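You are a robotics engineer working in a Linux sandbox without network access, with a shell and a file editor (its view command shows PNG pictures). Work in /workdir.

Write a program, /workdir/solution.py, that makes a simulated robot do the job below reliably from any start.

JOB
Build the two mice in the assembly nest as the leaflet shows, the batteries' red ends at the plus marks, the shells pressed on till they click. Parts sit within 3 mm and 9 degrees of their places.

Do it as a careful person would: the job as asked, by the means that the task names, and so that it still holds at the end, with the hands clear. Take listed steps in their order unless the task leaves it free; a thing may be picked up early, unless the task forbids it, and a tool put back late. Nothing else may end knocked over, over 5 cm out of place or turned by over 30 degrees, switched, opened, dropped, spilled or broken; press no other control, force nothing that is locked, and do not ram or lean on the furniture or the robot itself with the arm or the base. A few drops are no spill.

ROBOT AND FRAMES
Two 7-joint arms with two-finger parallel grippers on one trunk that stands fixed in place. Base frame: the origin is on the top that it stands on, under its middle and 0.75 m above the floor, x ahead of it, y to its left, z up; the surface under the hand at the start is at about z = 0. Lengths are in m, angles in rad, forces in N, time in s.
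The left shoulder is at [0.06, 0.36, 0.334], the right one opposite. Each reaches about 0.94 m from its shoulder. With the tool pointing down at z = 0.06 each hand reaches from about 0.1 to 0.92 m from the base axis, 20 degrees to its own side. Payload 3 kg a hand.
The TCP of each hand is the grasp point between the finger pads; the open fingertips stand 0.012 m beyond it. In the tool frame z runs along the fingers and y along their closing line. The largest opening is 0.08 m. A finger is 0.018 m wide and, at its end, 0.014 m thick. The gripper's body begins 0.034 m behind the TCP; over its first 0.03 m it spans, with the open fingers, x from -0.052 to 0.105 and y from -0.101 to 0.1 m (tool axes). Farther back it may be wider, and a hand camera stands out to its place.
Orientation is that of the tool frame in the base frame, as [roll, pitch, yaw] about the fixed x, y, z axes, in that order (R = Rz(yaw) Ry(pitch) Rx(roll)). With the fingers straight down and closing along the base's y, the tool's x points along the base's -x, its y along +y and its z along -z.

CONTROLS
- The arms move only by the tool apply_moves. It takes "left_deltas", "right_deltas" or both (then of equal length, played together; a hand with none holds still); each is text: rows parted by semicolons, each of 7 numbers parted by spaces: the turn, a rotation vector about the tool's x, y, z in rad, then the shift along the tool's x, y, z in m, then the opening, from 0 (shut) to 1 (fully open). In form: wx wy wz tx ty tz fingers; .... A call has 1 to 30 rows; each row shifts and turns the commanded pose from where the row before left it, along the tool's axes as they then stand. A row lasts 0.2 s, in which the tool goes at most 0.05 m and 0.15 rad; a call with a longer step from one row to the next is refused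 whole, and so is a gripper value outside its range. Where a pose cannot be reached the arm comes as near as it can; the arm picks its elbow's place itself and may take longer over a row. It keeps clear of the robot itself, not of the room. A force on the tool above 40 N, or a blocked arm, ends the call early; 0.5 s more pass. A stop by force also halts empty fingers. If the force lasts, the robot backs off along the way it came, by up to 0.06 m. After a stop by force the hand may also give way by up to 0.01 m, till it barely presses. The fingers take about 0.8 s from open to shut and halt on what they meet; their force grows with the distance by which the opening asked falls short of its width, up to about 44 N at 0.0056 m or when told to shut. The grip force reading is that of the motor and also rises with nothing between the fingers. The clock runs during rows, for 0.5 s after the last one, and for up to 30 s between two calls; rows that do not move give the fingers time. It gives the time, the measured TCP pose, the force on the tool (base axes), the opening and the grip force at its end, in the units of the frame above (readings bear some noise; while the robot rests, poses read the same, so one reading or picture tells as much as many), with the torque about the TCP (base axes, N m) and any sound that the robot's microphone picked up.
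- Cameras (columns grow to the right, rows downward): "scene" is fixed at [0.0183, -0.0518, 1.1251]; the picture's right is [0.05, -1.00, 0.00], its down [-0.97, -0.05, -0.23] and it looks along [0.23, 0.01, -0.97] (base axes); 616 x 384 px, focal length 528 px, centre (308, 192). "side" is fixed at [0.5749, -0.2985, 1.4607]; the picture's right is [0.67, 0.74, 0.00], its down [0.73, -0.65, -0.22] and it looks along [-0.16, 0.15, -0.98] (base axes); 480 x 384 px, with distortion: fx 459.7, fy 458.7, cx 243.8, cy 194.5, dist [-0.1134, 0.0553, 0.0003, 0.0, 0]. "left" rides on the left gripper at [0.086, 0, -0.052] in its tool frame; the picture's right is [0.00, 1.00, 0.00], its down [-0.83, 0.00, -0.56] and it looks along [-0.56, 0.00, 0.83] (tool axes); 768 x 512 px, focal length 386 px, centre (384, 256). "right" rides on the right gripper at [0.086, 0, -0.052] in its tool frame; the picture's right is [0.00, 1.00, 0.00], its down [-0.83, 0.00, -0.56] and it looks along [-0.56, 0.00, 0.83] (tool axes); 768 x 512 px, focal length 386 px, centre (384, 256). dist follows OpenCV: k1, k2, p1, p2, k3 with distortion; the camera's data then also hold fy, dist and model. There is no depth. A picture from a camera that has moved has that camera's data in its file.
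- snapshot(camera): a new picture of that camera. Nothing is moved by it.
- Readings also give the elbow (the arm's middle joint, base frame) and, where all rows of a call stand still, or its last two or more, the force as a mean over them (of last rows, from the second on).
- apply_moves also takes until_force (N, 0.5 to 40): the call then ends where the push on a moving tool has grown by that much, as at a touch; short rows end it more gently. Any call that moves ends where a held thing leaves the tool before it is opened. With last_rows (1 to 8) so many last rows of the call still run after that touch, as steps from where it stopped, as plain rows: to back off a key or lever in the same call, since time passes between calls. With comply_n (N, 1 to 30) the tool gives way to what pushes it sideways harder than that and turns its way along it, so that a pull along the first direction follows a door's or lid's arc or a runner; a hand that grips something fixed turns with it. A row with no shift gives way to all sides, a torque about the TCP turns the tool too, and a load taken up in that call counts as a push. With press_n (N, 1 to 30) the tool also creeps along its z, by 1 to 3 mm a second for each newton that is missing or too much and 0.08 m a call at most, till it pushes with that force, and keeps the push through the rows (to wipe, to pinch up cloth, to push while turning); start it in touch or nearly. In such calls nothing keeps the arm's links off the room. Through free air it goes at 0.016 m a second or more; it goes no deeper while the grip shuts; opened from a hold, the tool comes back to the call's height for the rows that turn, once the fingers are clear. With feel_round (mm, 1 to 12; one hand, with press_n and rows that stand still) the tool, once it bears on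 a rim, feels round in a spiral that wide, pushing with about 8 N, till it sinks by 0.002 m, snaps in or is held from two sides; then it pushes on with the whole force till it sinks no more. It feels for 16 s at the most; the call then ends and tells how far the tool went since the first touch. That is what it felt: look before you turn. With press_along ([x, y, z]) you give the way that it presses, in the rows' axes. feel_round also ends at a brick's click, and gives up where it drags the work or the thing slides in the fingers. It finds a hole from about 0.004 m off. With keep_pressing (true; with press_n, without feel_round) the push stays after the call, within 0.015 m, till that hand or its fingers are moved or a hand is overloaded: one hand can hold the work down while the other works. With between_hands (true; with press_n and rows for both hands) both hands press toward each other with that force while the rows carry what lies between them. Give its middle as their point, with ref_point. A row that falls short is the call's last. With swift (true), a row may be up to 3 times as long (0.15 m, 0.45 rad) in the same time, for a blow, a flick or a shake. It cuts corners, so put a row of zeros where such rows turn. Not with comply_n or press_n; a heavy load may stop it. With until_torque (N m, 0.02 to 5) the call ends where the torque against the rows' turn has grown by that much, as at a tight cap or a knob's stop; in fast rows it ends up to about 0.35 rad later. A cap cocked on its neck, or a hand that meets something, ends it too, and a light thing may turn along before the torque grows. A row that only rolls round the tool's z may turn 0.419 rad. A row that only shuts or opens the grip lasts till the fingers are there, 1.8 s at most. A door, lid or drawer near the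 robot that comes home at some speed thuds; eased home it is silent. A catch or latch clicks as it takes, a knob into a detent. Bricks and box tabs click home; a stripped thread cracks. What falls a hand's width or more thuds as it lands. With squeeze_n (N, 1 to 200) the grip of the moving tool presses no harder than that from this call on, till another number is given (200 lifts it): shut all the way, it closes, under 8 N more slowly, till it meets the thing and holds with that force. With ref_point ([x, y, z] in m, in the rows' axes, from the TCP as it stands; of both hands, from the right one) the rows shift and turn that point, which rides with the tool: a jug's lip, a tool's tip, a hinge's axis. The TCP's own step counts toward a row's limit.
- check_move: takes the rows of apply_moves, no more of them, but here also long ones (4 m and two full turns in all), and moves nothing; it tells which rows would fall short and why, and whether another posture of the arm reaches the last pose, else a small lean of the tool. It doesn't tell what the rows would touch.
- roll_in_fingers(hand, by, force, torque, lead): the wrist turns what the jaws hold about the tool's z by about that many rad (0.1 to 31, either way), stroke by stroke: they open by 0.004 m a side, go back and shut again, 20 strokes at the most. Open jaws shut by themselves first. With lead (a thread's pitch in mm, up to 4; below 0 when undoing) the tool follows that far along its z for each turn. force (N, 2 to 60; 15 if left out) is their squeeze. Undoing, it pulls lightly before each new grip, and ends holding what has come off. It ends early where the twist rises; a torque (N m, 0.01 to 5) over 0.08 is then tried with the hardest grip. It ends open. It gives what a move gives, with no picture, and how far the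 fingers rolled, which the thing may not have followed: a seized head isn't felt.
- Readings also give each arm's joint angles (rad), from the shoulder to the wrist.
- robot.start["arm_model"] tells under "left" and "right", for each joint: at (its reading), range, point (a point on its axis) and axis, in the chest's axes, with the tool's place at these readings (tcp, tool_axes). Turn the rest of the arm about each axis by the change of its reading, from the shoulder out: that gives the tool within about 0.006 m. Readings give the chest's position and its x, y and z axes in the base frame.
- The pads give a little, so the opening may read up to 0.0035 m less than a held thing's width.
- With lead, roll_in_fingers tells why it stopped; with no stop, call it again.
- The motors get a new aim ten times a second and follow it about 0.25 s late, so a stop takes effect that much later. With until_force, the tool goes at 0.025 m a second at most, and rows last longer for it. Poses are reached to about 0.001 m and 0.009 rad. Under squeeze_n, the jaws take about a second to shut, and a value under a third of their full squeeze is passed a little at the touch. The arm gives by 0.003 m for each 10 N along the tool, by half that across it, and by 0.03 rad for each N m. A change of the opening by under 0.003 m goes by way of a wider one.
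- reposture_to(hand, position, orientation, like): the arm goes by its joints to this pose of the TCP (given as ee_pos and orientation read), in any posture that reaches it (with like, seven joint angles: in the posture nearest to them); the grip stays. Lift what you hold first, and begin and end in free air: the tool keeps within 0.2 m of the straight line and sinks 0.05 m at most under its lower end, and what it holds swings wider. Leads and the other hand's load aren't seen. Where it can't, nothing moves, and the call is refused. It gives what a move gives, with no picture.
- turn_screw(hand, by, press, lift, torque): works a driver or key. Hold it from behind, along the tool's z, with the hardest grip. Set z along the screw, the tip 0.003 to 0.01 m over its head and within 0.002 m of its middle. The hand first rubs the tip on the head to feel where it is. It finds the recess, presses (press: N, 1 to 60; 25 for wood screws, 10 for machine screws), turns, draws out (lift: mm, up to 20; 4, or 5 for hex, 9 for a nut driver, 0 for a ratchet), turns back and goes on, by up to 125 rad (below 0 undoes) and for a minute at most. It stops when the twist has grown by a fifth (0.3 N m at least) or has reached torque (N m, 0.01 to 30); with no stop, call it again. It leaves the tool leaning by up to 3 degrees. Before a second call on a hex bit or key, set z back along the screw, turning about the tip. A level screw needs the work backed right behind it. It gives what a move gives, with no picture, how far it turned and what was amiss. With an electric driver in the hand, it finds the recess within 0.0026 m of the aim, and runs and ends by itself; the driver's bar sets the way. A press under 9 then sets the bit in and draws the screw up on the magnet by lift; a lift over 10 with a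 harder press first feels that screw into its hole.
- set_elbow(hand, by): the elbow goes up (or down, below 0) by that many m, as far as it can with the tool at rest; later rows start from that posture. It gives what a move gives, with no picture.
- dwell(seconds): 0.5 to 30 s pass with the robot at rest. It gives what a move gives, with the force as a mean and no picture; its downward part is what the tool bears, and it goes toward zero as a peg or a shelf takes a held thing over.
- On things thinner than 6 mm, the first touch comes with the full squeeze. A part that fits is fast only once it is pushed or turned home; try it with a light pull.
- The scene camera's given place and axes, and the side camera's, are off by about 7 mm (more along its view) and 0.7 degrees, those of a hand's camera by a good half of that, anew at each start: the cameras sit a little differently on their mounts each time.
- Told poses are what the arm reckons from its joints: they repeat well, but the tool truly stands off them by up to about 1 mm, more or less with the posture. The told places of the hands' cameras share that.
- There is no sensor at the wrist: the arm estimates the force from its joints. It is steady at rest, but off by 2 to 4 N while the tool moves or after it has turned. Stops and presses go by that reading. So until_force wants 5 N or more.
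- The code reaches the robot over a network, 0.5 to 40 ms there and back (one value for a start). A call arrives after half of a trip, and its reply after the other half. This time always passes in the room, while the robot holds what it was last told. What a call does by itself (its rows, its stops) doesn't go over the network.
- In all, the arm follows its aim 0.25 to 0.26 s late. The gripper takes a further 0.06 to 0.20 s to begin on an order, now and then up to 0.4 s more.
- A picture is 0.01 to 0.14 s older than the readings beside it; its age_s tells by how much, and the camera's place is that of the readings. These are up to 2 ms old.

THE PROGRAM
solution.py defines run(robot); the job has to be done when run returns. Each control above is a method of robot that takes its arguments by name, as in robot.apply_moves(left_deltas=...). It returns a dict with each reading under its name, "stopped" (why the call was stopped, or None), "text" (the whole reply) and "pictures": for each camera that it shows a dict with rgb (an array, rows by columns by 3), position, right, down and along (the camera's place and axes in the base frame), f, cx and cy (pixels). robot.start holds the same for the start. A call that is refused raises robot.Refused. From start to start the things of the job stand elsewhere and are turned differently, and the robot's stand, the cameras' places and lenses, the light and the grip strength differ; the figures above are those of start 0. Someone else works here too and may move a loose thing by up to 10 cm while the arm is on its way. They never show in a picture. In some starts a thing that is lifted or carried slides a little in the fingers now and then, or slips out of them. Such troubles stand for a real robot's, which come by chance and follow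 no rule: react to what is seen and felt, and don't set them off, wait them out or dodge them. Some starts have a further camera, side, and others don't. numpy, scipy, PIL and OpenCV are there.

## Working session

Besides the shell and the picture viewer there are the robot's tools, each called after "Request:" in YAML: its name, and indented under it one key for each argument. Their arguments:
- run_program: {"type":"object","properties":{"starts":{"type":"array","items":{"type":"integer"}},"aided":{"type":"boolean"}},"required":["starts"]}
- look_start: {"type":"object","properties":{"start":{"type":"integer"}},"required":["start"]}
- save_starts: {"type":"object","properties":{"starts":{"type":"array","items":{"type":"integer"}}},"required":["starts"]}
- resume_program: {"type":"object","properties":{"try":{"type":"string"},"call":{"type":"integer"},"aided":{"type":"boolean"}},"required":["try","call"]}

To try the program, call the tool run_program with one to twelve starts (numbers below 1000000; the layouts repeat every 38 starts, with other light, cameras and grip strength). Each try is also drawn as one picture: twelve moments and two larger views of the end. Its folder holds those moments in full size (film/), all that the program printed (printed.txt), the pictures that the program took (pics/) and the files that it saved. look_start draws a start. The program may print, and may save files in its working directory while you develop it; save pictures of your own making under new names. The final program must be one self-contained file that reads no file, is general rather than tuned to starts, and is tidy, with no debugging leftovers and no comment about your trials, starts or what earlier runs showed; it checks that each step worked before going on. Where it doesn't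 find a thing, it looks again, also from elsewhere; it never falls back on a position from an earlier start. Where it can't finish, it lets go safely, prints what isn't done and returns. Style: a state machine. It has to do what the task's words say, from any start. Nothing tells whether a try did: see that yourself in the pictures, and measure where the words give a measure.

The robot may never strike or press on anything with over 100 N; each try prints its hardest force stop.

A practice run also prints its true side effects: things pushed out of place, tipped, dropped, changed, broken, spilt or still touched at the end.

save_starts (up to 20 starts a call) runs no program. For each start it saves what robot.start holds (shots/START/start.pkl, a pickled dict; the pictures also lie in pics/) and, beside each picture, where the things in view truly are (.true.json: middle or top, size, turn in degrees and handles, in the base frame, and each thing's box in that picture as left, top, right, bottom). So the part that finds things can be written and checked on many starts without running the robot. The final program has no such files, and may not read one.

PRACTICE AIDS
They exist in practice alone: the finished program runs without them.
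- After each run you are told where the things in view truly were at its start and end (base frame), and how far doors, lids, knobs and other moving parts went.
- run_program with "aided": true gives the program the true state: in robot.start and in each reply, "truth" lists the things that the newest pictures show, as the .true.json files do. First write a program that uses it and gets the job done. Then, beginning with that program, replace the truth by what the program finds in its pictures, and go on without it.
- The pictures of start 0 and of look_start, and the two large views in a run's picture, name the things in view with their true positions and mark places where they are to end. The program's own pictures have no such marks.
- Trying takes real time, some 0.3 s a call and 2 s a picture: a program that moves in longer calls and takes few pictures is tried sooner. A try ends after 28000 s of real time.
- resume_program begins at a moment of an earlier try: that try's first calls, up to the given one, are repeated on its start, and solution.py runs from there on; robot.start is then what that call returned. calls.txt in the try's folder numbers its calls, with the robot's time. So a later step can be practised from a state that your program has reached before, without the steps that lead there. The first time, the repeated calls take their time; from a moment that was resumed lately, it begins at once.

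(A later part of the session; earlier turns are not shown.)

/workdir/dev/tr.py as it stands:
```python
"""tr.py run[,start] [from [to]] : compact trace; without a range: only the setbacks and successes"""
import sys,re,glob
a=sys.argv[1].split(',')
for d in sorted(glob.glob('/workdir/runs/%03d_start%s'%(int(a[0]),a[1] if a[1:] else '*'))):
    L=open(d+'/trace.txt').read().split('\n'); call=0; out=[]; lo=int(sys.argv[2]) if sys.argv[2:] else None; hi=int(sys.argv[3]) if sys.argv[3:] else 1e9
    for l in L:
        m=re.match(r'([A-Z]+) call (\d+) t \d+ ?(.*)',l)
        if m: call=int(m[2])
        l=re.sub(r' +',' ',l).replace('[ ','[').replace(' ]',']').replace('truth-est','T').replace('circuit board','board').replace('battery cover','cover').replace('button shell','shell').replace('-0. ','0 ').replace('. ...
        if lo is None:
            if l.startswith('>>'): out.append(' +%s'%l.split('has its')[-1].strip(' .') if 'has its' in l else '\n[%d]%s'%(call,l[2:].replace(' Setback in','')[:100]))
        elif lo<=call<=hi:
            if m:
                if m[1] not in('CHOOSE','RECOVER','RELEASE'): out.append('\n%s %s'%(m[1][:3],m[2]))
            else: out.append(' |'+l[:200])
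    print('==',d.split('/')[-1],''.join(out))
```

Request:
run_program:
  starts: [38,54,56,57,60,61,63,64,65,67,69,73]
  aided: true

```text
start 38: the program ran to its end; ended at 934 s after 519 calls; force stops 0; side effects: none; picture: runs/030_start38/film.png
truly, at the start (base frame, m): white mouse base middle [0.372, 0.159, 0.008], turned -90.0 degrees; circuit board middle [0.494, 0.323, 0.009], turned 12.0 degrees; scroll wheel middle [0.185, 0.135, 0.026], turned -83.0 degrees; red-tipped battery middle [0.59, 0.209, 0.005], turned 135.0 degrees; small receiver middle [0.257, 0.093, 0.009], turned 69.0 degrees; blue mouse base middle [0.151, -0.046, 0.008], turned 172.0 degrees; circuit board middle [0.352, -0.063, 0.017], turned 95.0 degrees; scroll wheel middle [0.202, -0.278, 0.026], turned -93.0 degrees; red-tipped battery middle [0.457, -0.506, 0.005], turned -18.0 degrees; small receiver middle [0.235, -0.153, 0.009], turned -171.0 degrees; white button shell middle [0.334, 0.269, 0.015], turned 136.0 degrees; white battery cover middle [0.372, 0.398, 0.015], turned -150.0 degrees; blue button shell middle [0.365, -0.253, 0.015], turned -14.0 degrees; blue battery cover middle [0.214, -0.472, 0.015], turned 1.0 degrees; leaflet middle [0.613, -0.056, 0.133], turned -92.0 degrees; guide bridge middle [0.465, 0.54, 0.006], turned -87.0 degrees
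truly, at the end (base frame, m): white mouse base middle [0.366, -0.005, 0.028], turned -90.0 degrees; circuit board middle [0.385, -0.004, 0.039], turned -90.0 degrees; scroll wheel middle [0.393, -0.004, 0.045], turned -90.0 degrees; red-tipped battery middle [0.35, -0.116, 0.033], turned -88.0 degrees; small receiver middle [0.331, -0.005, 0.037], turned 90.0 degrees; blue mouse base middle [0.366, -0.115, 0.028], turned -89.0 degrees; circuit board middle [0.385, -0.115, 0.039], turned -89.0 degrees; scroll wheel middle [0.393, -0.115, 0.045], turned -90.0 degrees; red-tipped battery middle [0.35, -0.005, 0.033], turned -90.0 degrees; small receiver middle [0.331, -0.116, 0.037], turned -89.0 degrees; white button shell middle [0.394, -0.005, 0.043], turned -91.0 degrees; white battery cover middle [0.34, -0.005, 0.042], turned -90.0 degrees; blue button shell middle [0.393, -0.115, 0.041], turned -90.0 degrees; blue battery cover middle [0.34, -0.115, 0.042], turned -90.0 degrees
[277] Setback in ALIGN: the battery has shifted in the fingers
[519] Both mice are built. | real 1575s wait 1232s

start 54: the program ran to its end; ended at 981 s after 527 calls; force stops 0; side effects: none; picture: runs/030_start54/film.png
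truly, at the start (base frame, m): white mouse base middle [0.41, 0.225, 0.008], turned -94.0 degrees; circuit board middle [0.193, 0.185, 0.009], turned 108.0 degrees; scroll wheel middle [0.295, 0.274, 0.026], turned -86.0 degrees; red-tipped battery middle [0.197, 0.019, 0.005], turned 175.0 degrees; small receiver middle [0.198, 0.314, 0.009], turned -55.0 degrees; blue mouse base middle [0.409, -0.105, 0.008], turned -84.0 degrees; circuit board middle [0.251, -0.045, 0.009], turned -58.0 degrees; scroll wheel middle [0.281, -0.209, 0.026], turned -90.0 degrees; red-tipped battery middle [0.215, -0.194, 0.005], turned 74.0 degrees; small receiver middle [0.461, -0.279, 0.009], turned 110.0 degrees; white button shell middle [0.42, 0.354, 0.015], turned 141.0 degrees; white battery cover middle [0.277, 0.419, 0.015], turned 30.0 degrees; blue button shell middle [0.396, -0.19, 0.015], turned -26.0 degrees; blue battery cover middle [0.573, -0.342, 0.015], turned 163.0 degrees; leaflet middle [0.6, 0.054, 0.133], turned -84.0 degrees; parts holder middle [0.28, -0.209, 0.014], turned -90.0 degrees
truly, at the end (base frame, m): white mouse base middle [0.366, 0.095, 0.028], turned -89.0 degrees; circuit board middle [0.385, 0.094, 0.039], turned -90.0 degrees; scroll wheel middle [0.393, 0.094, 0.045], turned -90.0 degrees; red-tipped battery middle [0.349, 0.094, 0.033], turned -89.0 degrees; small receiver middle [0.33, 0.094, 0.037], turned 91.0 degrees; blue mouse base middle [0.365, -0.014, 0.028], turned -91.0 degrees; circuit board middle [0.385, -0.015, 0.039], turned -91.0 degrees; scroll wheel middle [0.393, -0.015, 0.045], turned -90.0 degrees; red-tipped battery middle [0.349, -0.014, 0.033], turned -91.0 degrees; white button shell middle [0.393, 0.095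, 0.041], turned -91.0 degrees; white battery cover middle [0.339, 0.094, 0.042], turned -89.0 degrees; blue button shell middle [0.392, -0.014, 0.042], turned -91.0 degrees; blue battery cover middle [0.339, -0.014, 0.042], turned -91.0 degrees
[30] Setback in GRASP: the blue base doesn't show where it lay
[43] Setback in GRASP: the left arm was stopped: stopped in row 6 (left hand): the held thing left the tool; the co
[79] Setback in GRASP: the blue base doesn't show where it lay
[122] Setback in ALIGN: the blue base has shifted in the fingers
[275] Setback in ALIGN: the left arm was stopped: stopped (left hand): the held thing left the tool; the commanded p
[285] Setback in GRASP: the battery doesn't show where it lay
[527] Both mice are built. | real 1608s wait 1192s

start 56: the program ran to its end; ended at 871 s after 488 calls; force stops 0; side effects: none; picture: runs/030_start56/film.png
truly, at the start (base frame, m): white mouse base middle [0.392, 0.23, 0.008], turned -84.0 degrees; circuit board middle [0.481, 0.335, 0.009], turned -91.0 degrees; scroll wheel middle [0.28, 0.285, 0.026], turned -90.0 degrees; red-tipped battery middle [0.366, 0.027, 0.013], turned -141.0 degrees; small receiver middle [0.215, 0.1, 0.009], turned 113.0 degrees; blue mouse base middle [0.409, -0.127, 0.008], turned -83.0 degrees; circuit board middle [0.335, -0.361, 0.009], turned -128.0 degrees; scroll wheel middle [0.267, -0.187, 0.026], turned -97.0 degrees; red-tipped battery middle [0.163, -0.184, 0.005], turned 134.0 degrees; small receiver middle [0.238, -0.053, 0.009], turned -53.0 degrees; white button shell middle [0.526, 0.413, 0.015], turned -98.0 degrees; white battery cover middle [0.184, 0.336, 0.015], turned -100.0 degrees; blue button shell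 middle [0.43, -0.247, 0.015], turned -145.0 degrees; blue battery cover middle [0.592, -0.344, 0.015], turned -22.0 degrees; leaflet middle [0.592, 0.019, 0.133], turned -89.0 degrees; parts holder middle [0.267, -0.187, 0.014], turned -97.0 degrees
truly, at the end (base frame, m): white mouse base middle [0.365, 0.096, 0.028], turned -90.0 degrees; circuit board middle [0.384, 0.095, 0.039], turned -90.0 degrees; scroll wheel middle [0.393, 0.096, 0.045], turned -90.0 degrees; red-tipped battery middle [0.349, -0.014, 0.033], turned -90.0 degrees; small receiver middle [0.33, 0.095, 0.037], turned 90.0 degrees; blue mouse base middle [0.365, -0.014, 0.028], turned -90.0 degrees; circuit board middle [0.385, -0.014, 0.039], turned -90.0 degrees; scroll wheel middle [0.393, -0.014, 0.045], turned -89.0 degrees; red-tipped battery middle [0.35, 0.095, 0.033], turned -90.0 degrees; small receiver middle [0.33, -0.015, 0.037], turned -90.0 degrees; white button shell middle [0.393, 0.096, 0.042], turned -90.0 degrees; white battery cover middle [0.339, 0.095, 0.042], turned -90.0 degrees; blue button shell middle [0.392, -0.014, 0.042], turned -89.0 degrees; blue battery cover middle [0.339, -0.014, 0.042], turned -89.0 degrees
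[323] Setback in EXAMINE: what seemed to be a blue button shell doesn't look like one from close by
[488] Both mice are built. | real 1457s wait 1108s

start 57: the program ran to its end; ended at 981 s after 541 calls; force stops 0; side effects: none; picture: runs/030_start57/film.png
truly, at the start (base frame, m): white mouse base middle [0.297, 0.262, 0.008], turned -104.0 degrees; circuit board middle [0.186, 0.038, 0.009], turned 153.0 degrees; scroll wheel middle [0.167, 0.208, 0.026], turned -98.0 degrees; red-tipped battery middle [0.483, 0.109, 0.005], turned -105.0 degrees; small receiver middle [0.346, 0.195, 0.009], turned -157.0 degrees; blue mouse base middle [0.513, -0.245, 0.008], turned 14.0 degrees; circuit board middle [0.486, 0.051, 0.009], turned 163.0 degrees; scroll wheel middle [0.258, -0.221, 0.026], turned -103.0 degrees; red-tipped battery middle [0.295, -0.416, 0.005], turned 59.0 degrees; small receiver middle [0.235, -0.019, 0.009], turned 171.0 degrees; white button shell middle [0.458, 0.245, 0.015], turned -64.0 degrees; white battery cover middle [0.345, 0.48, 0.015], turned 109.0 degrees; blue button shell middle [0.387, -0.255, 0.015], turned -93.0 degrees; blue battery cover middle [0.449, -0.401, 0.015], turned -57.0 degrees; leaflet middle [0.619, 0.04, 0.133], turned -90.0 degrees; parts holder middle [0.258, -0.221, 0.014], turned -103.0 degrees
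truly, at the end (base frame, m): white mouse base middle [0.366, 0.096, 0.028], turned -91.0 degrees; circuit board middle [0.385, -0.015, 0.039], turned -89.0 degrees; scroll wheel middle [0.393, 0.096, 0.045], turned -91.0 degrees; red-tipped battery middle [0.35, 0.095, 0.033], turned -91.0 degrees; blue mouse base middle [0.366, -0.015, 0.028], turned -90.0 degrees; circuit board middle [0.385, 0.095, 0.039], turned -91.0 degrees; scroll wheel middle [0.393, -0.016, 0.045], turned -89.0 degrees; red-tipped battery middle [0.35, -0.015, 0.033], turned -89.0 degrees; white button shell middle [0.393, 0.095, 0.042], turned -90.0 degrees; white battery cover middle [0.34, 0.096, 0.042], turned -91.0 degrees; blue button shell middle [0.393, -0.015, 0.042], turned -89.0 degrees; blue battery cover middle [0.34, -0.015, 0.042], turned -89.0 degrees
[64] Setback in ALIGN: the right arm was stopped: stopped in row 4 (right hand): the held thing left the tool; the 
[102] Setback in GRASP: the circuit board doesn't show where it lay
[108] Setback in EXAMINE: the circuit board seems to lie elsewhere
[146] Setback in ALIGN: the circuit board has shifted in the fingers
[448] Setback in ALIGN: the blue battery cover has shifted in the fingers
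[541] Both mice are built. | real 1567s wait 1206s

start 60: the program ran to its end; ended at 1176 s after 631 calls; force stops 0; side effects: none; picture: runs/030_start60/film.png
truly, at the start (base frame, m): white mouse base middle [0.329, 0.263, 0.008], turned -127.0 degrees; circuit board middle [0.246, 0.494, 0.009], turned -25.0 degrees; scroll wheel middle [0.173, 0.301, 0.026], turned -86.0 degrees; red-tipped battery middle [0.19, 0.069, 0.005], turned -111.0 degrees; small receiver middle [0.419, 0.232, 0.009], turned 111.0 degrees; blue mouse base middle [0.225, -0.394, 0.008], turned 59.0 degrees; circuit board middle [0.32, -0.046, 0.013], turned 149.0 degrees; scroll wheel middle [0.231, -0.15, 0.026], turned -93.0 degrees; red-tipped battery middle [0.325, -0.152, 0.005], turned -136.0 degrees; small receiver middle [0.157, 0.026, 0.009], turned 11.0 degrees; white button shell middle [0.376, 0.377, 0.015], turned -24.0 degrees; white battery cover middle [0.272, 0.386, 0.015], turned 30.0 degrees; blue button shell middle [0.429, -0.107, 0.015], turned 80.0 degrees; blue battery cover middle [0.057, -0.108, 0.015], turned 158.0 degrees; leaflet middle [0.542, 0.16, 0.133], turned -89.0 degrees; parts holder middle [0.231, -0.15, 0.014], turned -93.0 degrees
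truly, at the end (base frame, m): white mouse base middle [0.315, 0.146, 0.028], turned -91.0 degrees; circuit board middle [0.335, 0.035, 0.039], turned -90.0 degrees; scroll wheel middle [0.342, 0.146, 0.045], turned -92.0 degrees; red-tipped battery middle [0.3, 0.035, 0.033], turned -90.0 degrees; blue mouse base middle [0.315, 0.035, 0.028], turned -90.0 degrees; circuit board middle [0.334, 0.146, 0.039], turned -91.0 degrees; scroll wheel middle [0.344, 0.034, 0.045], turned -90.0 degrees; red-tipped battery middle [0.299, 0.146, 0.033], turned -91.0 degrees; small receiver middle [0.28, 0.147, 0.037], turned -91.0 degrees; white button shell middle [0.342, 0.146, 0.042], turned -90.0 degrees; white battery cover middle [0.289, 0.146, 0.042], turned -91.0 degrees; blue button shell middle [0.343, 0.035, 0.042], turned -91.0 degrees; blue battery cover middle [0.289, 0.035, 0.042], turned -90.0 degrees
[39] Setback in ALIGN: the left arm was stopped: stopped in row 3 (left hand): the held thing left the tool; the co
[86] Setback in GRASP: the fingers stopped 4 mm above the blue base
[104] Setback in GRASP: the fingers stopped 6 mm above the blue base
[122] Setback in GRASP: the fingers stopped 7 mm above the blue base
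[136] Setback in GRASP: the left arm was stopped: it fell short
[548] Setback in ALIGN: the left arm was stopped: stopped (left hand): the held thing left the tool; the commanded p
[631] Both mice are built. | real 1822s wait 1394s

start 61: the program ran to its end; ended at 1339 s after 399 calls; force stops 0; side effects: none; picture: runs/030_start61/film.png
truly, at the start (base frame, m): white mouse base middle [0.427, 0.188, 0.008], turned -96.0 degrees; circuit board middle [0.448, 0.492, 0.009], turned -27.0 degrees; red-tipped battery middle [0.447, 0.425, 0.005], turned -48.0 degrees; blue mouse base middle [0.535, -0.347, 0.008], turned 159.0 degrees; circuit board middle [0.221, -0.338, 0.009], turned -63.0 degrees; red-tipped battery middle [0.4, -0.318, 0.005], turned -51.0 degrees; white button shell middle [0.229, 0.148, 0.015], turned -26.0 degrees; white battery cover middle [0.489, 0.314, 0.015], turned 84.0 degrees; blue button shell middle [0.422, -0.134, 0.015], turned 26.0 degrees; blue battery cover middle [0.41, -0.226, 0.015], turned 32.0 degrees; leaflet middle [0.619, 0.04, 0.133], turned -90.0 degrees; parts holder middle [0.306, 0.334, 0.014], turned -70.0 degrees
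truly, at the end (base frame, m): white mouse base middle [0.366, 0.096, 0.028], turned -91.0 degrees; circuit board middle [0.386, 0.095, 0.039], turned -91.0 degrees; scroll wheel middle [0.394, 0.095, 0.045], turned -91.0 degrees; red-tipped battery middle [0.35, 0.096, 0.033], turned -91.0 degrees; small receiver middle [0.453, -0.063, 0.009], turned -166.0 degrees; blue mouse base middle [0.366, -0.015, 0.028], turned -90.0 degrees; circuit board middle [0.386, -0.015, 0.039], turned -90.0 degrees; scroll wheel middle [0.394, -0.015, 0.045], turned -90.0 degrees; red-tipped battery middle [0.35, -0.015, 0.033], turned -90.0 degrees; small receiver middle [0.331, 0.096, 0.037], turned 89.0 degrees; white button shell middle [0.229, 0.148, 0.015], turned -26.0 degrees; white battery cover middle [0.489, 0.314, 0.015], turned 84.0 degrees; blue button shell middle [0.422, -0.134, 0.015], turned 26.0 degrees; blue battery cover middle [0.41, -0.226, 0.015], turned 32.0 degrees
[42] Setback in ALIGN: the blue base has shifted in the fingers
[114] Setback in GRASP: the circuit board doesn't show where it lay
[119] Setback in EXAMINE: the circuit board isn't where it was
[306] Setback in EXAMINE: what seemed to be a receiver doesn't look like one from close by
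[310] Setback in EXAMINE: the receiver seems to lie elsewhere
[397] Setback in EXAMINE: the receiver seems to lie elsewhere
[399] Not built in: the blue mouse's receiver, the white mouse's white button shell, the blue mouse's blue button sh | real 2507s wait 1217s

start 63: the program ran to its end; ended at 962 s after 512 calls; force stops 0; side effects: none; picture: runs/030_start63/film.png
truly, at the start (base frame, m): white mouse base middle [0.431, 0.227, 0.008], turned -1.0 degrees; circuit board middle [0.418, 0.046, 0.017], turned 111.0 degrees; scroll wheel middle [0.222, 0.267, 0.026], turned -117.0 degrees; red-tipped battery middle [0.231, 0.031, 0.005], turned -132.0 degrees; small receiver middle [0.446, -0.1, 0.009], turned 49.0 degrees; blue mouse base middle [0.12, 0.073, 0.008], turned 176.0 degrees; circuit board middle [0.314, -0.094, 0.013], turned 43.0 degrees; scroll wheel middle [0.28, -0.205, 0.026], turned -90.0 degrees; white button shell middle [0.596, 0.335, 0.015], turned -136.0 degrees; white battery cover middle [0.324, 0.428, 0.015], turned -79.0 degrees; blue button shell middle [0.428, -0.166, 0.015], turned 173.0 degrees; blue battery cover middle [0.388, -0.341, 0.015], turned -10.0 degrees; leaflet middle [0.591, -0.031, 0.133], turned -91.0 degrees; parts holder middle [0.28, -0.205, 0.014], turned -90.0 degrees; parts holder middle [0.221, 0.267, 0.014], turned -117.0 degrees
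truly, at the end (base frame, m): white mouse base middle [0.364, 0.094, 0.028], turned -91.0 degrees; circuit board middle [0.386, -0.015, 0.039], turned -90.0 degrees; scroll wheel middle [0.392, 0.093, 0.045], turned -92.0 degrees; red-tipped battery middle [0.348, 0.095, 0.033], turned -91.0 degrees; blue mouse base middle [0.366, -0.015, 0.028], turned -90.0 degrees; circuit board middle [0.384, 0.094, 0.039], turned -92.0 degrees; scroll wheel middle [0.394, -0.015, 0.045], turned -88.0 degrees; white button shell middle [0.391, 0.094, 0.042], turned -91.0 degrees; white battery cover middle [0.338, 0.095, 0.042], turned -91.0 degrees; blue button shell middle [0.393, -0.015, 0.042], turned -90.0 degrees; blue battery cover middle [0.34, -0.015, 0.042], turned -90.0 degrees
[118] Setback in ALIGN: the right arm was stopped: stopped (right hand): the held thing left the tool; the commanded
[512] Both mice are built. | real 1586s wait 1229s

start 64: the program ran to its end; ended at 1011 s after 545 calls; force stops 0; side effects: none; picture: runs/030_start64/film.png
truly, at the start (base frame, m): white mouse base middle [0.424, 0.33, 0.008], turned 6.0 degrees; circuit board middle [0.446, 0.5, 0.009], turned 124.0 degrees; scroll wheel middle [0.218, 0.266, 0.026], turned -92.0 degrees; red-tipped battery middle [0.384, 0.154, 0.013], turned 86.0 degrees; blue mouse base middle [0.39, -0.113, 0.008], turned -96.0 degrees; circuit board middle [0.277, -0.141, 0.016], turned -88.0 degrees; red-tipped battery middle [0.297, -0.095, 0.009], turned -68.0 degrees; white button shell middle [0.254, 0.026, 0.015], turned -15.0 degrees; white battery cover middle [0.34, 0.469, 0.015], turned 14.0 degrees; blue button shell middle [0.49, -0.26, 0.015], turned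 9.0 degrees; blue battery cover middle [0.415, -0.431, 0.015], turned 119.0 degrees; leaflet middle [0.614, 0.032, 0.133], turned -90.0 degrees
truly, at the end (base frame, m): white mouse base middle [0.365, 0.094, 0.028], turned -89.0 degrees; circuit board middle [0.384, 0.095, 0.039], turned -88.0 degrees; scroll wheel middle [0.393, 0.095, 0.045], turned -88.0 degrees; red-tipped battery middle [0.35, -0.015, 0.033], turned -90.0 degrees; blue mouse base middle [0.366, -0.015, 0.028], turned -90.0 degrees; circuit board middle [0.385, -0.015, 0.039], turned -90.0 degrees; scroll wheel middle [0.393, -0.016, 0.045], turned -90.0 degrees; red-tipped battery middle [0.35, 0.094, 0.033], turned -88.0 degrees; white button shell middle [0.393, 0.095, 0.042], turned -90.0 degrees; white battery cover middle [0.339, 0.094, 0.042], turned -89.0 degrees; blue button shell middle [0.394, -0.015, 0.042], turned -91.0 degrees; blue battery cover middle [0.34, -0.015, 0.042], turned -91.0 degrees
[545] Both mice are built. | real 1589s wait 1237s

start 65: the program ran to its end; ended at 1014 s after 560 calls; force stops 0; side effects: none; picture: runs/030_start65/film.png
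truly, at the start (base frame, m): white mouse base middle [0.351, 0.259, 0.008], turned -117.0 degrees; circuit board middle [0.441, 0.49, 0.009], turned 26.0 degrees; scroll wheel middle [0.167, 0.207, 0.026], turned -69.0 degrees; red-tipped battery middle [0.3, 0.14, 0.013], turned -128.0 degrees; small receiver middle [0.476, 0.37, 0.009], turned 163.0 degrees; blue mouse base middle [0.189, 0.039, 0.008], turned 131.0 degrees; circuit board middle [0.345, 0.042, 0.017], turned -131.0 degrees; scroll wheel middle [0.209, -0.124, 0.026], turned -91.0 degrees; red-tipped battery middle [0.268, -0.095, 0.005], turned -47.0 degrees; white button shell middle [0.54, 0.336, 0.015], turned -52.0 degrees; white battery cover middle [0.348, 0.437, 0.015], turned 107.0 degrees; blue button shell middle [0.425, -0.313, 0.015], turned -72.0 degrees; blue battery cover middle [0.189, -0.288, 0.015], turned -91.0 degrees; leaflet middle [0.586, 0.032, 0.133], turned -91.0 degrees
truly, at the end (base frame, m): white mouse base middle [0.365, 0.094, 0.028], turned -90.0 degrees; circuit board middle [0.385, 0.094, 0.039], turned -90.0 degrees; scroll wheel middle [0.393, 0.094, 0.045], turned -90.0 degrees; red-tipped battery middle [0.349, 0.094, 0.033], turned -90.0 degrees; small receiver middle [0.33, -0.014, 0.037], turned 89.0 degrees; blue mouse base middle [0.365, -0.014, 0.028], turned -91.0 degrees; circuit board middle [0.384, -0.015, 0.039], turned -92.0 degrees; scroll wheel middle [0.393, -0.015, 0.045], turned -93.0 degrees; red-tipped battery middle [0.349, -0.014, 0.033], turned -91.0 degrees; white button shell middle [0.392, 0.094, 0.042], turned -90.0 degrees; white battery cover middle [0.339, 0.094, 0.042], turned -90.0 degrees; blue button shell middle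 [0.392, -0.015, 0.042], turned -91.0 degrees; blue battery cover middle [0.339, -0.014, 0.042], turned -90.0 degrees
[560] Both mice are built. | real 1647s wait 1247s

start 67: the program ran to its end; ended at 1125 s after 431 calls; force stops 0; side effects: none; picture: runs/030_start67/film.png
truly, at the start (base frame, m): white mouse base middle [0.424, 0.129, 0.008], turned -94.0 degrees; circuit board middle [0.441, -0.037, 0.017], turned -81.0 degrees; scroll wheel middle [0.23, 0.147, 0.026], turned -91.0 degrees; red-tipped battery middle [0.193, 0.232, 0.017], turned -88.0 degrees; small receiver middle [0.318, 0.298, 0.009], turned 43.0 degrees; blue mouse base middle [0.438, -0.271, 0.008], turned 155.0 degrees; circuit board middle [0.195, -0.023, 0.009], turned -130.0 degrees; scroll wheel middle [0.207, -0.279, 0.026], turned -103.0 degrees; red-tipped battery middle [0.616, -0.385, 0.005], turned -59.0 degrees; small receiver middle [0.108, -0.102, 0.009], turned 18.0 degrees; white button shell middle [0.437, 0.267, 0.015], turned 62.0 degrees; white battery cover middle [0.517, 0.251, 0.015], turned 86.0 degrees; blue button shell middle [0.329, -0.21, 0.015], turned -13.0 degrees; blue battery cover middle [0.426, -0.421, 0.015], turned -4.0 degrees; leaflet middle [0.614, -0.1, 0.133], turned -91.0 degrees
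truly, at the end (base frame, m): white mouse base middle [0.366, -0.005, 0.028], turned -90.0 degrees; circuit board middle [0.385, -0.116, 0.039], turned -90.0 degrees; scroll wheel middle [0.393, -0.005, 0.045], turned -90.0 degrees; red-tipped battery middle [0.35, -0.005, 0.033], turned -90.0 degrees; small receiver middle [0.331, -0.004, 0.037], turned 90.0 degrees; blue mouse base middle [0.366, -0.116, 0.028], turned -89.0 degrees; circuit board middle [0.385, -0.005, 0.039], turned -90.0 degrees; scroll wheel middle [0.393, -0.116, 0.045], turned -90.0 degrees; red-tipped battery middle [0.35, -0.117, 0.033], turned -90.0 degrees; small receiver middle [0.108, -0.102, 0.009], turned 18.0 degrees; white button shell middle [0.437, 0.267, 0.015], turned 62.0 degrees; white battery cover middle [0.517, 0.251, 0.015], turned 86.0 degrees; blue button shell middle [0.329, -0.21, 0.015], turned -13.0 degrees; blue battery cover middle [0.426, -0.421, 0.015], turned -4.0 degrees
[31] Setback in GRASP: the receiver doesn't show where it lay
[238] Setback in GRASP: the battery doesn't show where it lay
[352] Setback in EXAMINE: what seemed to be a receiver doesn't look like one from close by
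[356] Setback in EXAMINE: what seemed to be a receiver doesn't look like one from close by
[360] Setback in EXAMINE: what seemed to be a receiver doesn't look like one from close by
[428] Setback in EXAMINE: the receiver seems to lie elsewhere
[431] Not built in: the blue mouse's receiver, the white mouse's white button shell, the blue mouse's blue button sh | real 2253s wait 1140s

start 69: the program ran to its end; ended at 824 s after 467 calls; force stops 0; side effects: none; picture: runs/030_start69/film.png
truly, at the start (base frame, m): white mouse base middle [0.351, 0.101, 0.008], turned -99.0 degrees; circuit board middle [0.368, 0.202, 0.009], turned 158.0 degrees; red-tipped battery middle [0.478, 0.026, 0.005], turned 86.0 degrees; small receiver middle [0.59, 0.333, 0.009], turned 63.0 degrees; blue mouse base middle [0.427, -0.225, 0.008], turned -100.0 degrees; circuit board middle [0.27, -0.009, 0.013], turned 95.0 degrees; red-tipped battery middle [0.381, -0.047, 0.013], turned 149.0 degrees; white button shell middle [0.469, 0.218, 0.015], turned -172.0 degrees; white battery cover middle [0.355, 0.309, 0.015], turned -26.0 degrees; blue button shell middle [0.145, -0.078, 0.015], turned 66.0 degrees; blue battery cover middle [0.476, -0.388, 0.015], turned 87.0 degrees; leaflet middle [0.612, -0.079, 0.133], turned -92.0 degrees; parts holder middle [0.266, -0.335, 0.014], turned -83.0 degrees
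truly, at the end (base frame, m): white mouse base middle [0.364, -0.006, 0.028], turned -90.0 degrees; circuit board middle [0.383, -0.006, 0.039], turned -91.0 degrees; scroll wheel middle [0.391, -0.006, 0.045], turned -90.0 degrees; red-tipped battery middle [0.349, -0.115, 0.033], turned -90.0 degrees; small receiver middle [0.33, -0.115, 0.037], turned -90.0 degrees; blue mouse base middle [0.365, -0.115, 0.028], turned -90.0 degrees; circuit board middle [0.385, -0.115, 0.039], turned -90.0 degrees; scroll wheel middle [0.394, -0.114, 0.045], turned -90.0 degrees; red-tipped battery middle [0.348, -0.006, 0.033], turned -91.0 degrees; white button shell middle [0.391, -0.006, 0.042], turned -91.0 degrees; white battery cover middle [0.338, -0.006, 0.042], turned -90.0 degrees; blue button shell middle [0.393, -0.115, 0.042], turned -90.0 degrees; blue battery cover middle [0.339, -0.115, 0.042], turned -90.0 degrees
[467] Both mice are built. | real 1305s wait 1045s

start 73: the program ran to its end; ended at 1233 s after 664 calls; force stops 0; side effects: none; picture: runs/030_start73/film.png
truly, at the start (base frame, m): white mouse base middle [0.138, 0.135, 0.008], turned 142.0 degrees; circuit board middle [0.484, 0.144, 0.009], turned 155.0 degrees; scroll wheel middle [0.28, 0.235, 0.026], turned -90.0 degrees; red-tipped battery middle [0.253, 0.108, 0.005], turned -126.0 degrees; small receiver middle [0.345, 0.239, 0.009], turned 89.0 degrees; blue mouse base middle [0.249, -0.415, 0.008], turned -138.0 degrees; circuit board middle [0.344, -0.076, 0.029], turned -89.0 degrees; scroll wheel middle [0.259, -0.233, 0.026], turned -68.0 degrees; red-tipped battery middle [0.477, -0.251, 0.005], turned -67.0 degrees; white button shell middle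 [0.51, 0.358, 0.015], turned -22.0 degrees; white battery cover middle [0.309, 0.426, 0.015], turned 148.0 degrees; blue button shell middle [0.237, -0.049, 0.015], turned 136.0 degrees; blue battery cover middle [0.576, -0.397, 0.015], turned 39.0 degrees; leaflet middle [0.619, -0.01, 0.133], turned -90.0 degrees; parts holder middle [0.258, -0.233, 0.014], turned -68.0 degrees; parts holder middle [0.28, 0.235, 0.014], turned -90.0 degrees
truly, at the end (base frame, m): white mouse base middle [0.366, 0.046, 0.028], turned -91.0 degrees; circuit board middle [0.385, 0.045, 0.039], turned -91.0 degrees; scroll wheel middle [0.394, 0.045, 0.045], turned -91.0 degrees; red-tipped battery middle [0.35, 0.046, 0.033], turned -91.0 degrees; small receiver middle [0.331, 0.046, 0.037], turned 89.0 degrees; blue mouse base middle [0.366, -0.064, 0.028], turned -91.0 degrees; circuit board middle [0.385, -0.065, 0.039], turned -92.0 degrees; scroll wheel middle [0.393, -0.065, 0.045], turned -91.0 degrees; red-tipped battery middle [0.349, -0.063, 0.033], turned -91.0 degrees; white button shell middle [0.393, 0.045, 0.042], turned -91.0 degrees; white battery cover middle [0.339, 0.046, 0.042], turned -90.0 degrees; blue button shell middle [0.393, -0.065, 0.042], turned -92.0 degrees; blue battery cover middle [0.339, -0.064, 0.042], turned -91.0 degrees
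[40] Setback in ALIGN: the circuit board has shifted in the fingers
[63] Setback in GRASP: the fingers stopped 10 mm above the blue base
[86] Setback in ALIGN: the white base has shifted in the fingers
[114] Setback in GRASP: the fingers stopped 9 mm above the blue base
[133] Setback in GRASP: the fingers stopped 9 mm above the blue base
[648] Setback in ALIGN: the white battery cover has shifted in the fingers
[664] Both mice are built. | real 1946s wait 1516s
```

```bash
cd /workdir/dev; python tr.py 30,61 0 30 | cut -c1-900 | head -4; python tr.py 30,61 270 400 | cut -c1-200 | head -40
```

```text
== 030_start61 
SUR 0 | refit nest [0.4 -0.1 -0.2 0 0 -0.2] 0.76 pic 7  | found receiver 1.57; receiver 1.51 pic 7 | things nest 0.76; leaflet 1.51; holder 1.18; holder 1.14; board 1.15; board 1.13; white cover 1.58; blue cover 1.48; white shell 1.47; blue shell 1.41; blue base 1.30; white base 1.28; wheel 1.10; wh
EXA 23 | found blue base 1.51; battery 1.48 pic 8
PLA 27 | pick right grip 10 cost 0.0 total 0.2 gap 12 [534.5 -346.8 8] ['blue'] [0 0.3 0 2.5 0 0.4 -1.2] T [0.5 -0.2 0] tilt 0/0
== 030_start61 
LOW 270 | lowered [-0.8 -0.1 -4.5 0 0.2 -0.3] F [-0.4 0.6 0.7] []
CHE 274 | refit blue base [1 0 0.5 0.1 0.2 -0.2] 0.40 pic 57 T [-1.1 -0.6 -10.8] tilt 0/0 | refit battery [-0.4 0 -0.1 1.1 0 0.6] 0.43 pic 57 T [-0.7 -0.4 -1.1] tilt 30/1 |>> The blue mouse has its ba
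EXA 277 | found receiver 1.37; receiver 1.17 pic 58
PLA 282 | pick right grip 0 cost 0.0 total 0.6 gap 12 [483.6 -35 9.1] ['white', 'blue'] [0.7 0.4 0 2.3 0 0.5 0.8] T [0.4 0 -0.1] tilt 0/0
GRA 282 | refit receiver [0.2 0.1 0 0 0 0.3] 0.93 pic 59 T [0.2 -0.1 -0.1] tilt 0/0
INS 289 | grip [0.3 -0.1 0.1] [0.1 -1 -0.1] moved 0.5 score 0.82 w 15.3 pic 60 T [0.2 0.2 0.5] tilt 0/1 | put white cost 0.1 [331.7 97 51.4] [1 0.4 0.1 2.3 0 0.5 1]
ALI 290 | grip [0.1 0 -0] [-0.1 -0.2 0] moved 0.1 score 0.60 w 15.3 pic 61 T [0.3 0.1 0.4] tilt 2/0 | refit white base [-1.4 -0.5 -0.6 0 -0.5 0.1] 0.52 pic 61 T [0.7 0.3 -10.5] tilt 0/0
LOW 293 | lowered [-0.4 0.4 0.9 0.1 -0.1 -0.1] F [-0.8 1.6 -0.1] []
CHE 297 | refit white base [0 0.2 0.1 0 -0.2 0.1] 0.54 pic 62 T [0.7 0.1 -10.6] tilt 0/0 | refit receiver [-0.3 0 -0.1 0.2 -0.2 -0.4] 0.63 pic 62 T [1 -0.5 -0.5] tilt 0/1 |>> The white mouse has its r
EXA 300 | found blue shell 1.30; receiver 1.08 pic 63 |>> Setback in EXAMINE: what seemed to be a receiver doesn't look like one from close by
SEA 306 | found blue shell 1.34; receiver 0.92 pic 64
EXA 308 | found holder 1.14; receiver 0.98 pic 65 |>> Setback in EXAMINE: the receiver seems to lie elsewhere
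EXA 310 | refit blue base [-0.2 -1 -0.5 -0.1 0.1 0.7] 0.49 pic 66 T [-1 0.4 -10.2] tilt 0/1 | found blue shell 1.34; receiver 1.02 pic 66 |>> Setback in EXAMINE: the receiver seems to lie elsewhere
EXA 312 | refit blue base [-0.8 -0.2 1.2 -0.1 0 0.2] 0.47 pic 67 T [-0.2 0.6 -11.5] tilt 0/1 | found receiver 1.26 pic 67 |>> Setback in EXAMINE: the receiver seems to lie elsewhere
EXA 314 | refit blue base [1 1 -0.6 0.2 0.2 -0.5] 0.58 pic 68 T [-1.3 -0.3 -10.9] tilt 0/1 | found receiver 0.91 pic 68 |>> Setback in EXAMINE: the receiver seems to lie elsewhere
EXA 316 | refit blue base [-1.1 -0.8 0.6 -0.1 0 0.6] 0.47 pic 69 T [-0.1 0.4 -11.5] tilt 0/1 | found receiver 1.17 pic 69 |>> Setback in EXAMINE: the receiver seems to lie elsewhere
EXA 318 | refit blue base [1 0.7 -0.8 0.1 0 -0.6] 0.58 pic 70 T [-1.1 -0.2 -10.7] tilt 0/1 | found receiver 1.02 pic 70 |>> Setback in EXAMINE: the receiver seems to lie elsewhere
EXA 320 | found holder 1.01; receiver 0.98 pic 71 |>> Setback in EXAMINE: what seemed to be a receiver doesn't look like one from close by
SEA 322 | found receiver 1.06 pic 72
EXA 324 | found receiver 1.15 pic 73 |>> Setback in EXAMINE: the receiver seems to lie elsewhere
EXA 326 | found blue shell 1.29; receiver 0.97 pic 74 |>> Setback in EXAMINE: what seemed to be a receiver doesn't look like one from close by
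SEA 331 | found blue shell 1.20; receiver 1.09 pic 75
EXA 333 | found receiver 0.97 pic 76 |>> Setback in EXAMINE: what seemed to be a receiver doesn't look like one from close by
SEA 338 | found receiver 0.98 pic 77
EXA 340 | found blue shell 1.30; receiver 1.06 pic 78 |>> Setback in EXAMINE: the receiver seems to lie elsewhere
EXA 342 | found holder 1.12 pic 79 |>> Setback in EXAMINE: the receiver isn't where it was
SEA 344 | found holder 1.18; receiver 1.09 pic 80
EXA 346 | found blue shell 1.32; receiver 1.01 pic 81 |>> Setback in EXAMINE: what seemed to be a receiver doesn't look like one from close by
SEA 348 | found receiver 0.93 pic 82
EXA 350 | refit blue base [-0.2 -0.4 -0.4 0.1 0 0.3] 0.55 pic 83 T [-1 0.3 -10.2] tilt 0/1 | found receiver 0.93 pic 83 |>> Setback in EXAMINE: what seemed to be a receiver doesn't look like one from 
SEA 352 | found pic 84
SEA 354 | found holder 1.37; blue shell 1.41; receiver 0.93 pic 85
EXA 356 | found receiver 1.14 pic 86 |>> Setback in EXAMINE: the receiver seems to lie elsewhere
EXA 358 | refit blue base [-0.9 0.7 -0.7 0 0 0] 0.55 pic 87 T [-0.1 -0.5 -9.6] tilt 0/1 | found blue shell 1.26 pic 87 |>> Setback in EXAMINE: the receiver isn't where it was
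SEA 363 | found blue shell 1.29; receiver 0.95 pic 88
EXA 365 | refit blue base [0.1 0.2 0.1 0.1 0.1 -0] 0.56 pic 89 T [-0.2 -0.6 -9.7] tilt 0/1 | found blue shell 1.17; receiver 0.92 pic 89 |>> Setback in EXAMINE: what seemed to be a receiver doesn't lo
SEA 367 | found blue shell 1.24 pic 90
SEA 369 | found blue shell 1.33 pic 91
SEA 371 | found blue cover 1.33; blue shell 1.11 pic 92
```

```bash
cd /workdir/dev; python tr.py 30,67 0 45 | cut -c1-700 | head -12; python tr.py 30,67 340 432 | cut -c1-200 | head -40
```

```text
== 030_start67 
SUR 0 | refit nest [0.3 0.1 -0.2 0.1 0 -0.1] 0.79 pic 7  | found board 1.36; receiver 1.12 pic 7 | things nest 0.79; leaflet 1.06; holder 1.43; holder 1.40; board 1.23; white shell 1.64; blue cover 1.57; white cover 1.55; white base 1.48; blue shell 1.38; blue base 1.35; wheel 1.11; wheel 0.97; ba
EXA 23 | found blue shell 1.47; receiver 1.28 pic 8
PLA 25 | pick left grip 2 cost 0.6 total 7.5 gap 12 [324.1 -178.6 9.1] [] [1.3 0.6 -0.2 1.8 0 0.9 -0.4] T [-216.1 76.6 -0.1] tilt 0/0
GRA 25 | refit receiver [-3.1 0.1 -0.1 0 0 -0.6] 0.44 pic 9 T [-216.2 73.5 -0] tilt 0/0 |>> Setback in GRASP: the receiver doesn't show where it lay
EXA 32 | found white shell 1.55; white base 1.50 pic 10
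PLA 35 | pick left grip 10 cost 0.0 total 0.4 gap 12 [423.9 128.2 7.9] ['white'] [0.6 0.2 0 2.6 0 0.3 -2.6] T [0.1 0.8 0.1] tilt 0/0
GRA 35 | refit white base [-0.6 0.9 -0.1 0.3 0.3 -0.2] 0.87 pic 11 T [0.6 0 0.2] tilt 0/0
INS 44 | grip [0.1 0.3 -0] [0 -0.1 0.2] moved 0.4 score 0.58 w 56.2 pic 12 T [0.3 -0.1 0.5] tilt 0/0 | put white cost 0.1 [359.3 -4.4 32.7] [0.9 0.3 0 2.5 0 0.4 -2.3]
ALI 45 | grip [-0.1 0 0] [0.1 0 -0] moved 0.1 score 0.65 w 56.2 pic 13 T [0.2 -0.1 0.6] tilt 1/0 | refit nest [-0.9 -0.1 0 0.4 0.2 -0.4] 0.76 pic 13 
== 030_start67 
CHE 343 | refit white base [-0.2 0.2 0.1 0 -0.1 -0.1] 0.65 pic 68 T [0.3 -0.3 -9.6] tilt 0/0 | refit receiver [-0.2 -0.4 0.3 0 0.1 0.1] 0.88 pic 68 T [0.1 0.4 0.1] tilt 0/0 |>> The white mouse has its
EXA 346 | refit blue base [0.2 -0.8 -0.5 0.1 0.1 0.8] 0.52 pic 69 T [-0.3 0.8 -9.7] tilt 0/1 | found blue shell 1.52; receiver 0.91 pic 69 |>> Setback in EXAMINE: what seemed to be a receiver doesn't 
SEA 352 | found holder 1.39; blue shell 1.51; receiver 1.00 pic 70
EXA 354 | refit blue base [-0.1 -0.1 -0.1 0.1 0 -0.1] 0.55 pic 71 T [-0.2 1 -9.6] tilt 0/1 | found blue shell 1.51; receiver 1.04 pic 71 |>> Setback in EXAMINE: what seemed to be a receiver doesn't lo
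SEA 356 | found holder 1.40; blue shell 1.51; receiver 1.16 pic 72
EXA 358 | refit blue base [0.1 0.1 0.1 0 0 0.1] 0.53 pic 73 T [-0.3 0.9 -9.7] tilt 0/1 | found blue shell 1.49; receiver 1.01 pic 73 |>> Setback in EXAMINE: what seemed to be a receiver doesn't look l
SEA 360 | found holder 1.41; blue shell 1.50; receiver 1.21 pic 74
EXA 362 | refit blue base [0 -0.2 0 0.1 0 -0.1] 0.52 pic 75 T [-0.3 1.1 -9.7] tilt 0/1 | found blue shell 1.52; receiver 1.10 pic 75
PLA 364 | pick left grip 2 cost 0.6 total 7.8 gap 12 [326.4 -179.8 9.1] ['blue'] [1.3 0.6 -0.1 1.8 0 1 -0.4] T [4.6 175.8 27.9] tilt 0/0
GRA 364 | refit receiver [-3.6 -0.2 -0.1 0 0 -1.3] 0.31 pic 76 T [5.1 172.2 28] tilt 0/0 |>> Setback in GRASP: the receiver doesn't show where it lay
EXA 369 | refit blue base [-0.3 0.7 0.8 0.1 -0.1 0.3] 0.51 pic 77 T [0 0.4 -10.5] tilt 0/1 | found blue shell 1.36; receiver 1.12 pic 77
PLA 374 | pick left grip 14 cost 0.9 total 7.7 gap 12 [326 -178.8 9.1] ['blue'] [1.2 0.7 0 1.7 -0.2 1.2 -3.4] T [5 174.8 27.9] tilt 0/0
GRA 374 | refit receiver [0.8 0.8 0 0 0 -0.1] 0.06 pic 78 T [4.1 175.6 27.9] tilt 0/0 |>> Setback in GRASP: the receiver doesn't show where it lay
SEA 381 | found blue shell 1.44; receiver 1.07 pic 79
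EXA 386 | refit white base [0.2 -0.3 0 0 0.1 -0.3] 0.69 pic 80 T [0 0 -9.6] tilt 0/0 | found receiver 1.07 pic 80 |>> Setback in EXAMINE: what seemed to be a receiver doesn't look like one from close 
SEA 388 | found receiver 1.18 pic 81
EXA 390 | refit white base [0.1 -0.1 -0.1 0.1 0.1 0.1] 0.67 pic 82 T [-0.1 0.1 -9.5] tilt 0/0 | found receiver 1.11 pic 82
PLA 392 |>> Setback in PLAN: there is no way to grip the receiver
EXA 392 | refit white base [0.2 0.2 -0.1 0.1 0 -0] 0.68 pic 83 T [-0.2 0 -9.5] tilt 0/0 | found receiver 1.07 pic 83 |>> Setback in EXAMINE: what seemed to be a receiver doesn't look like one from clo
SEA 394 | found receiver 1.27 pic 84
EXA 396 | found receiver 1.13 pic 85 |>> Setback in EXAMINE: the receiver seems to lie elsewhere
EXA 399 | found receiver 1.12 pic 86 |>> Setback in EXAMINE: the receiver seems to lie elsewhere
EXA 401 | found holder 1.31; receiver 1.16 pic 87 |>> Setback in EXAMINE: the receiver seems to lie elsewhere
EXA 404 | found receiver 1.31 pic 88 |>> Setback in EXAMINE: the receiver seems to lie elsewhere
EXA 407 | found holder 1.31; receiver 1.21 pic 89 |>> Setback in EXAMINE: the receiver seems to lie elsewhere
EXA 410 | refit white base [-0.1 0.1 -0.1 -0.2 0.1 -0] 0.65 pic 90 T [-0.2 -0.1 -9.4] tilt 0/0 | found receiver 1.00 pic 90 |>> Setback in EXAMINE: the receiver seems to lie elsewhere
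EXA 413 | found holder 1.31; receiver 1.20 pic 91 |>> Setback in EXAMINE: the receiver seems to lie elsewhere
EXA 416 | found receiver 1.20 pic 92 |>> Setback in EXAMINE: the receiver seems to lie elsewhere
EXA 420 | found holder 1.32; receiver 1.46 pic 93 |>> Setback in EXAMINE: the receiver seems to lie elsewhere
EXA 422 | found receiver 1.13 pic 94 |>> Setback in EXAMINE: the receiver seems to lie elsewhere
EXA 424 | found receiver 1.36 pic 95 |>> Setback in EXAMINE: the receiver seems to lie elsewhere
EXA 426 | found receiver 1.12 pic 96 |>> Setback in EXAMINE: the receiver seems to lie elsewhere
FIN 428 |>> Not built in: the blue mouse's receiver, the white mouse's white shell, the blue mouse's blue shell, the white mouse's white cover, the blue mouse's blue cover |
```

```bash
cd /workdir/dev; cat t_crop.py | head -30; python rv.py 30,61 58:receiver 63:receiver 64:receiver 66:receiver 67:receiver 69:receiver 73:receiver
```

```text
"""crops round true things: RUN,START:pic:word[:half] ..."""
from rv import *
ims=[]
for a in sys.argv[1:]:
    r,pic,word,*h=a.split(':'); R=Run(r); pic=int(pic); v=R.view(pic); h=int(h[0]) if h else 60
    T=[t for t in R.truth(pic) if word in t['name'] and 'centre' in t]; mid=v.on_level(v.middle[None],0)[0]
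    t=min(T,key=lambda t:np.linalg.norm(t['centre']-mid)+1*(t['tilt']<3)); print(a,t['centre'],t['tilt'])
    c,rw=np.clip(v.project(np.array([t['centre']]))[0].astype(int),0,[767,511])
    im=cv2.copyMakeBorder((255*np.clip(v.rgb/2.3,0,1)**.7).astype(np.uint8),h,h,h,h,0)[rw:rw+2*h,c:c+2*h]
    ims.append(label(cv2.resize(im,(300,300),interpolation=cv2.INTER_CUBIC),a))
save('rv',tile(ims,min(4,len(ims))))
```

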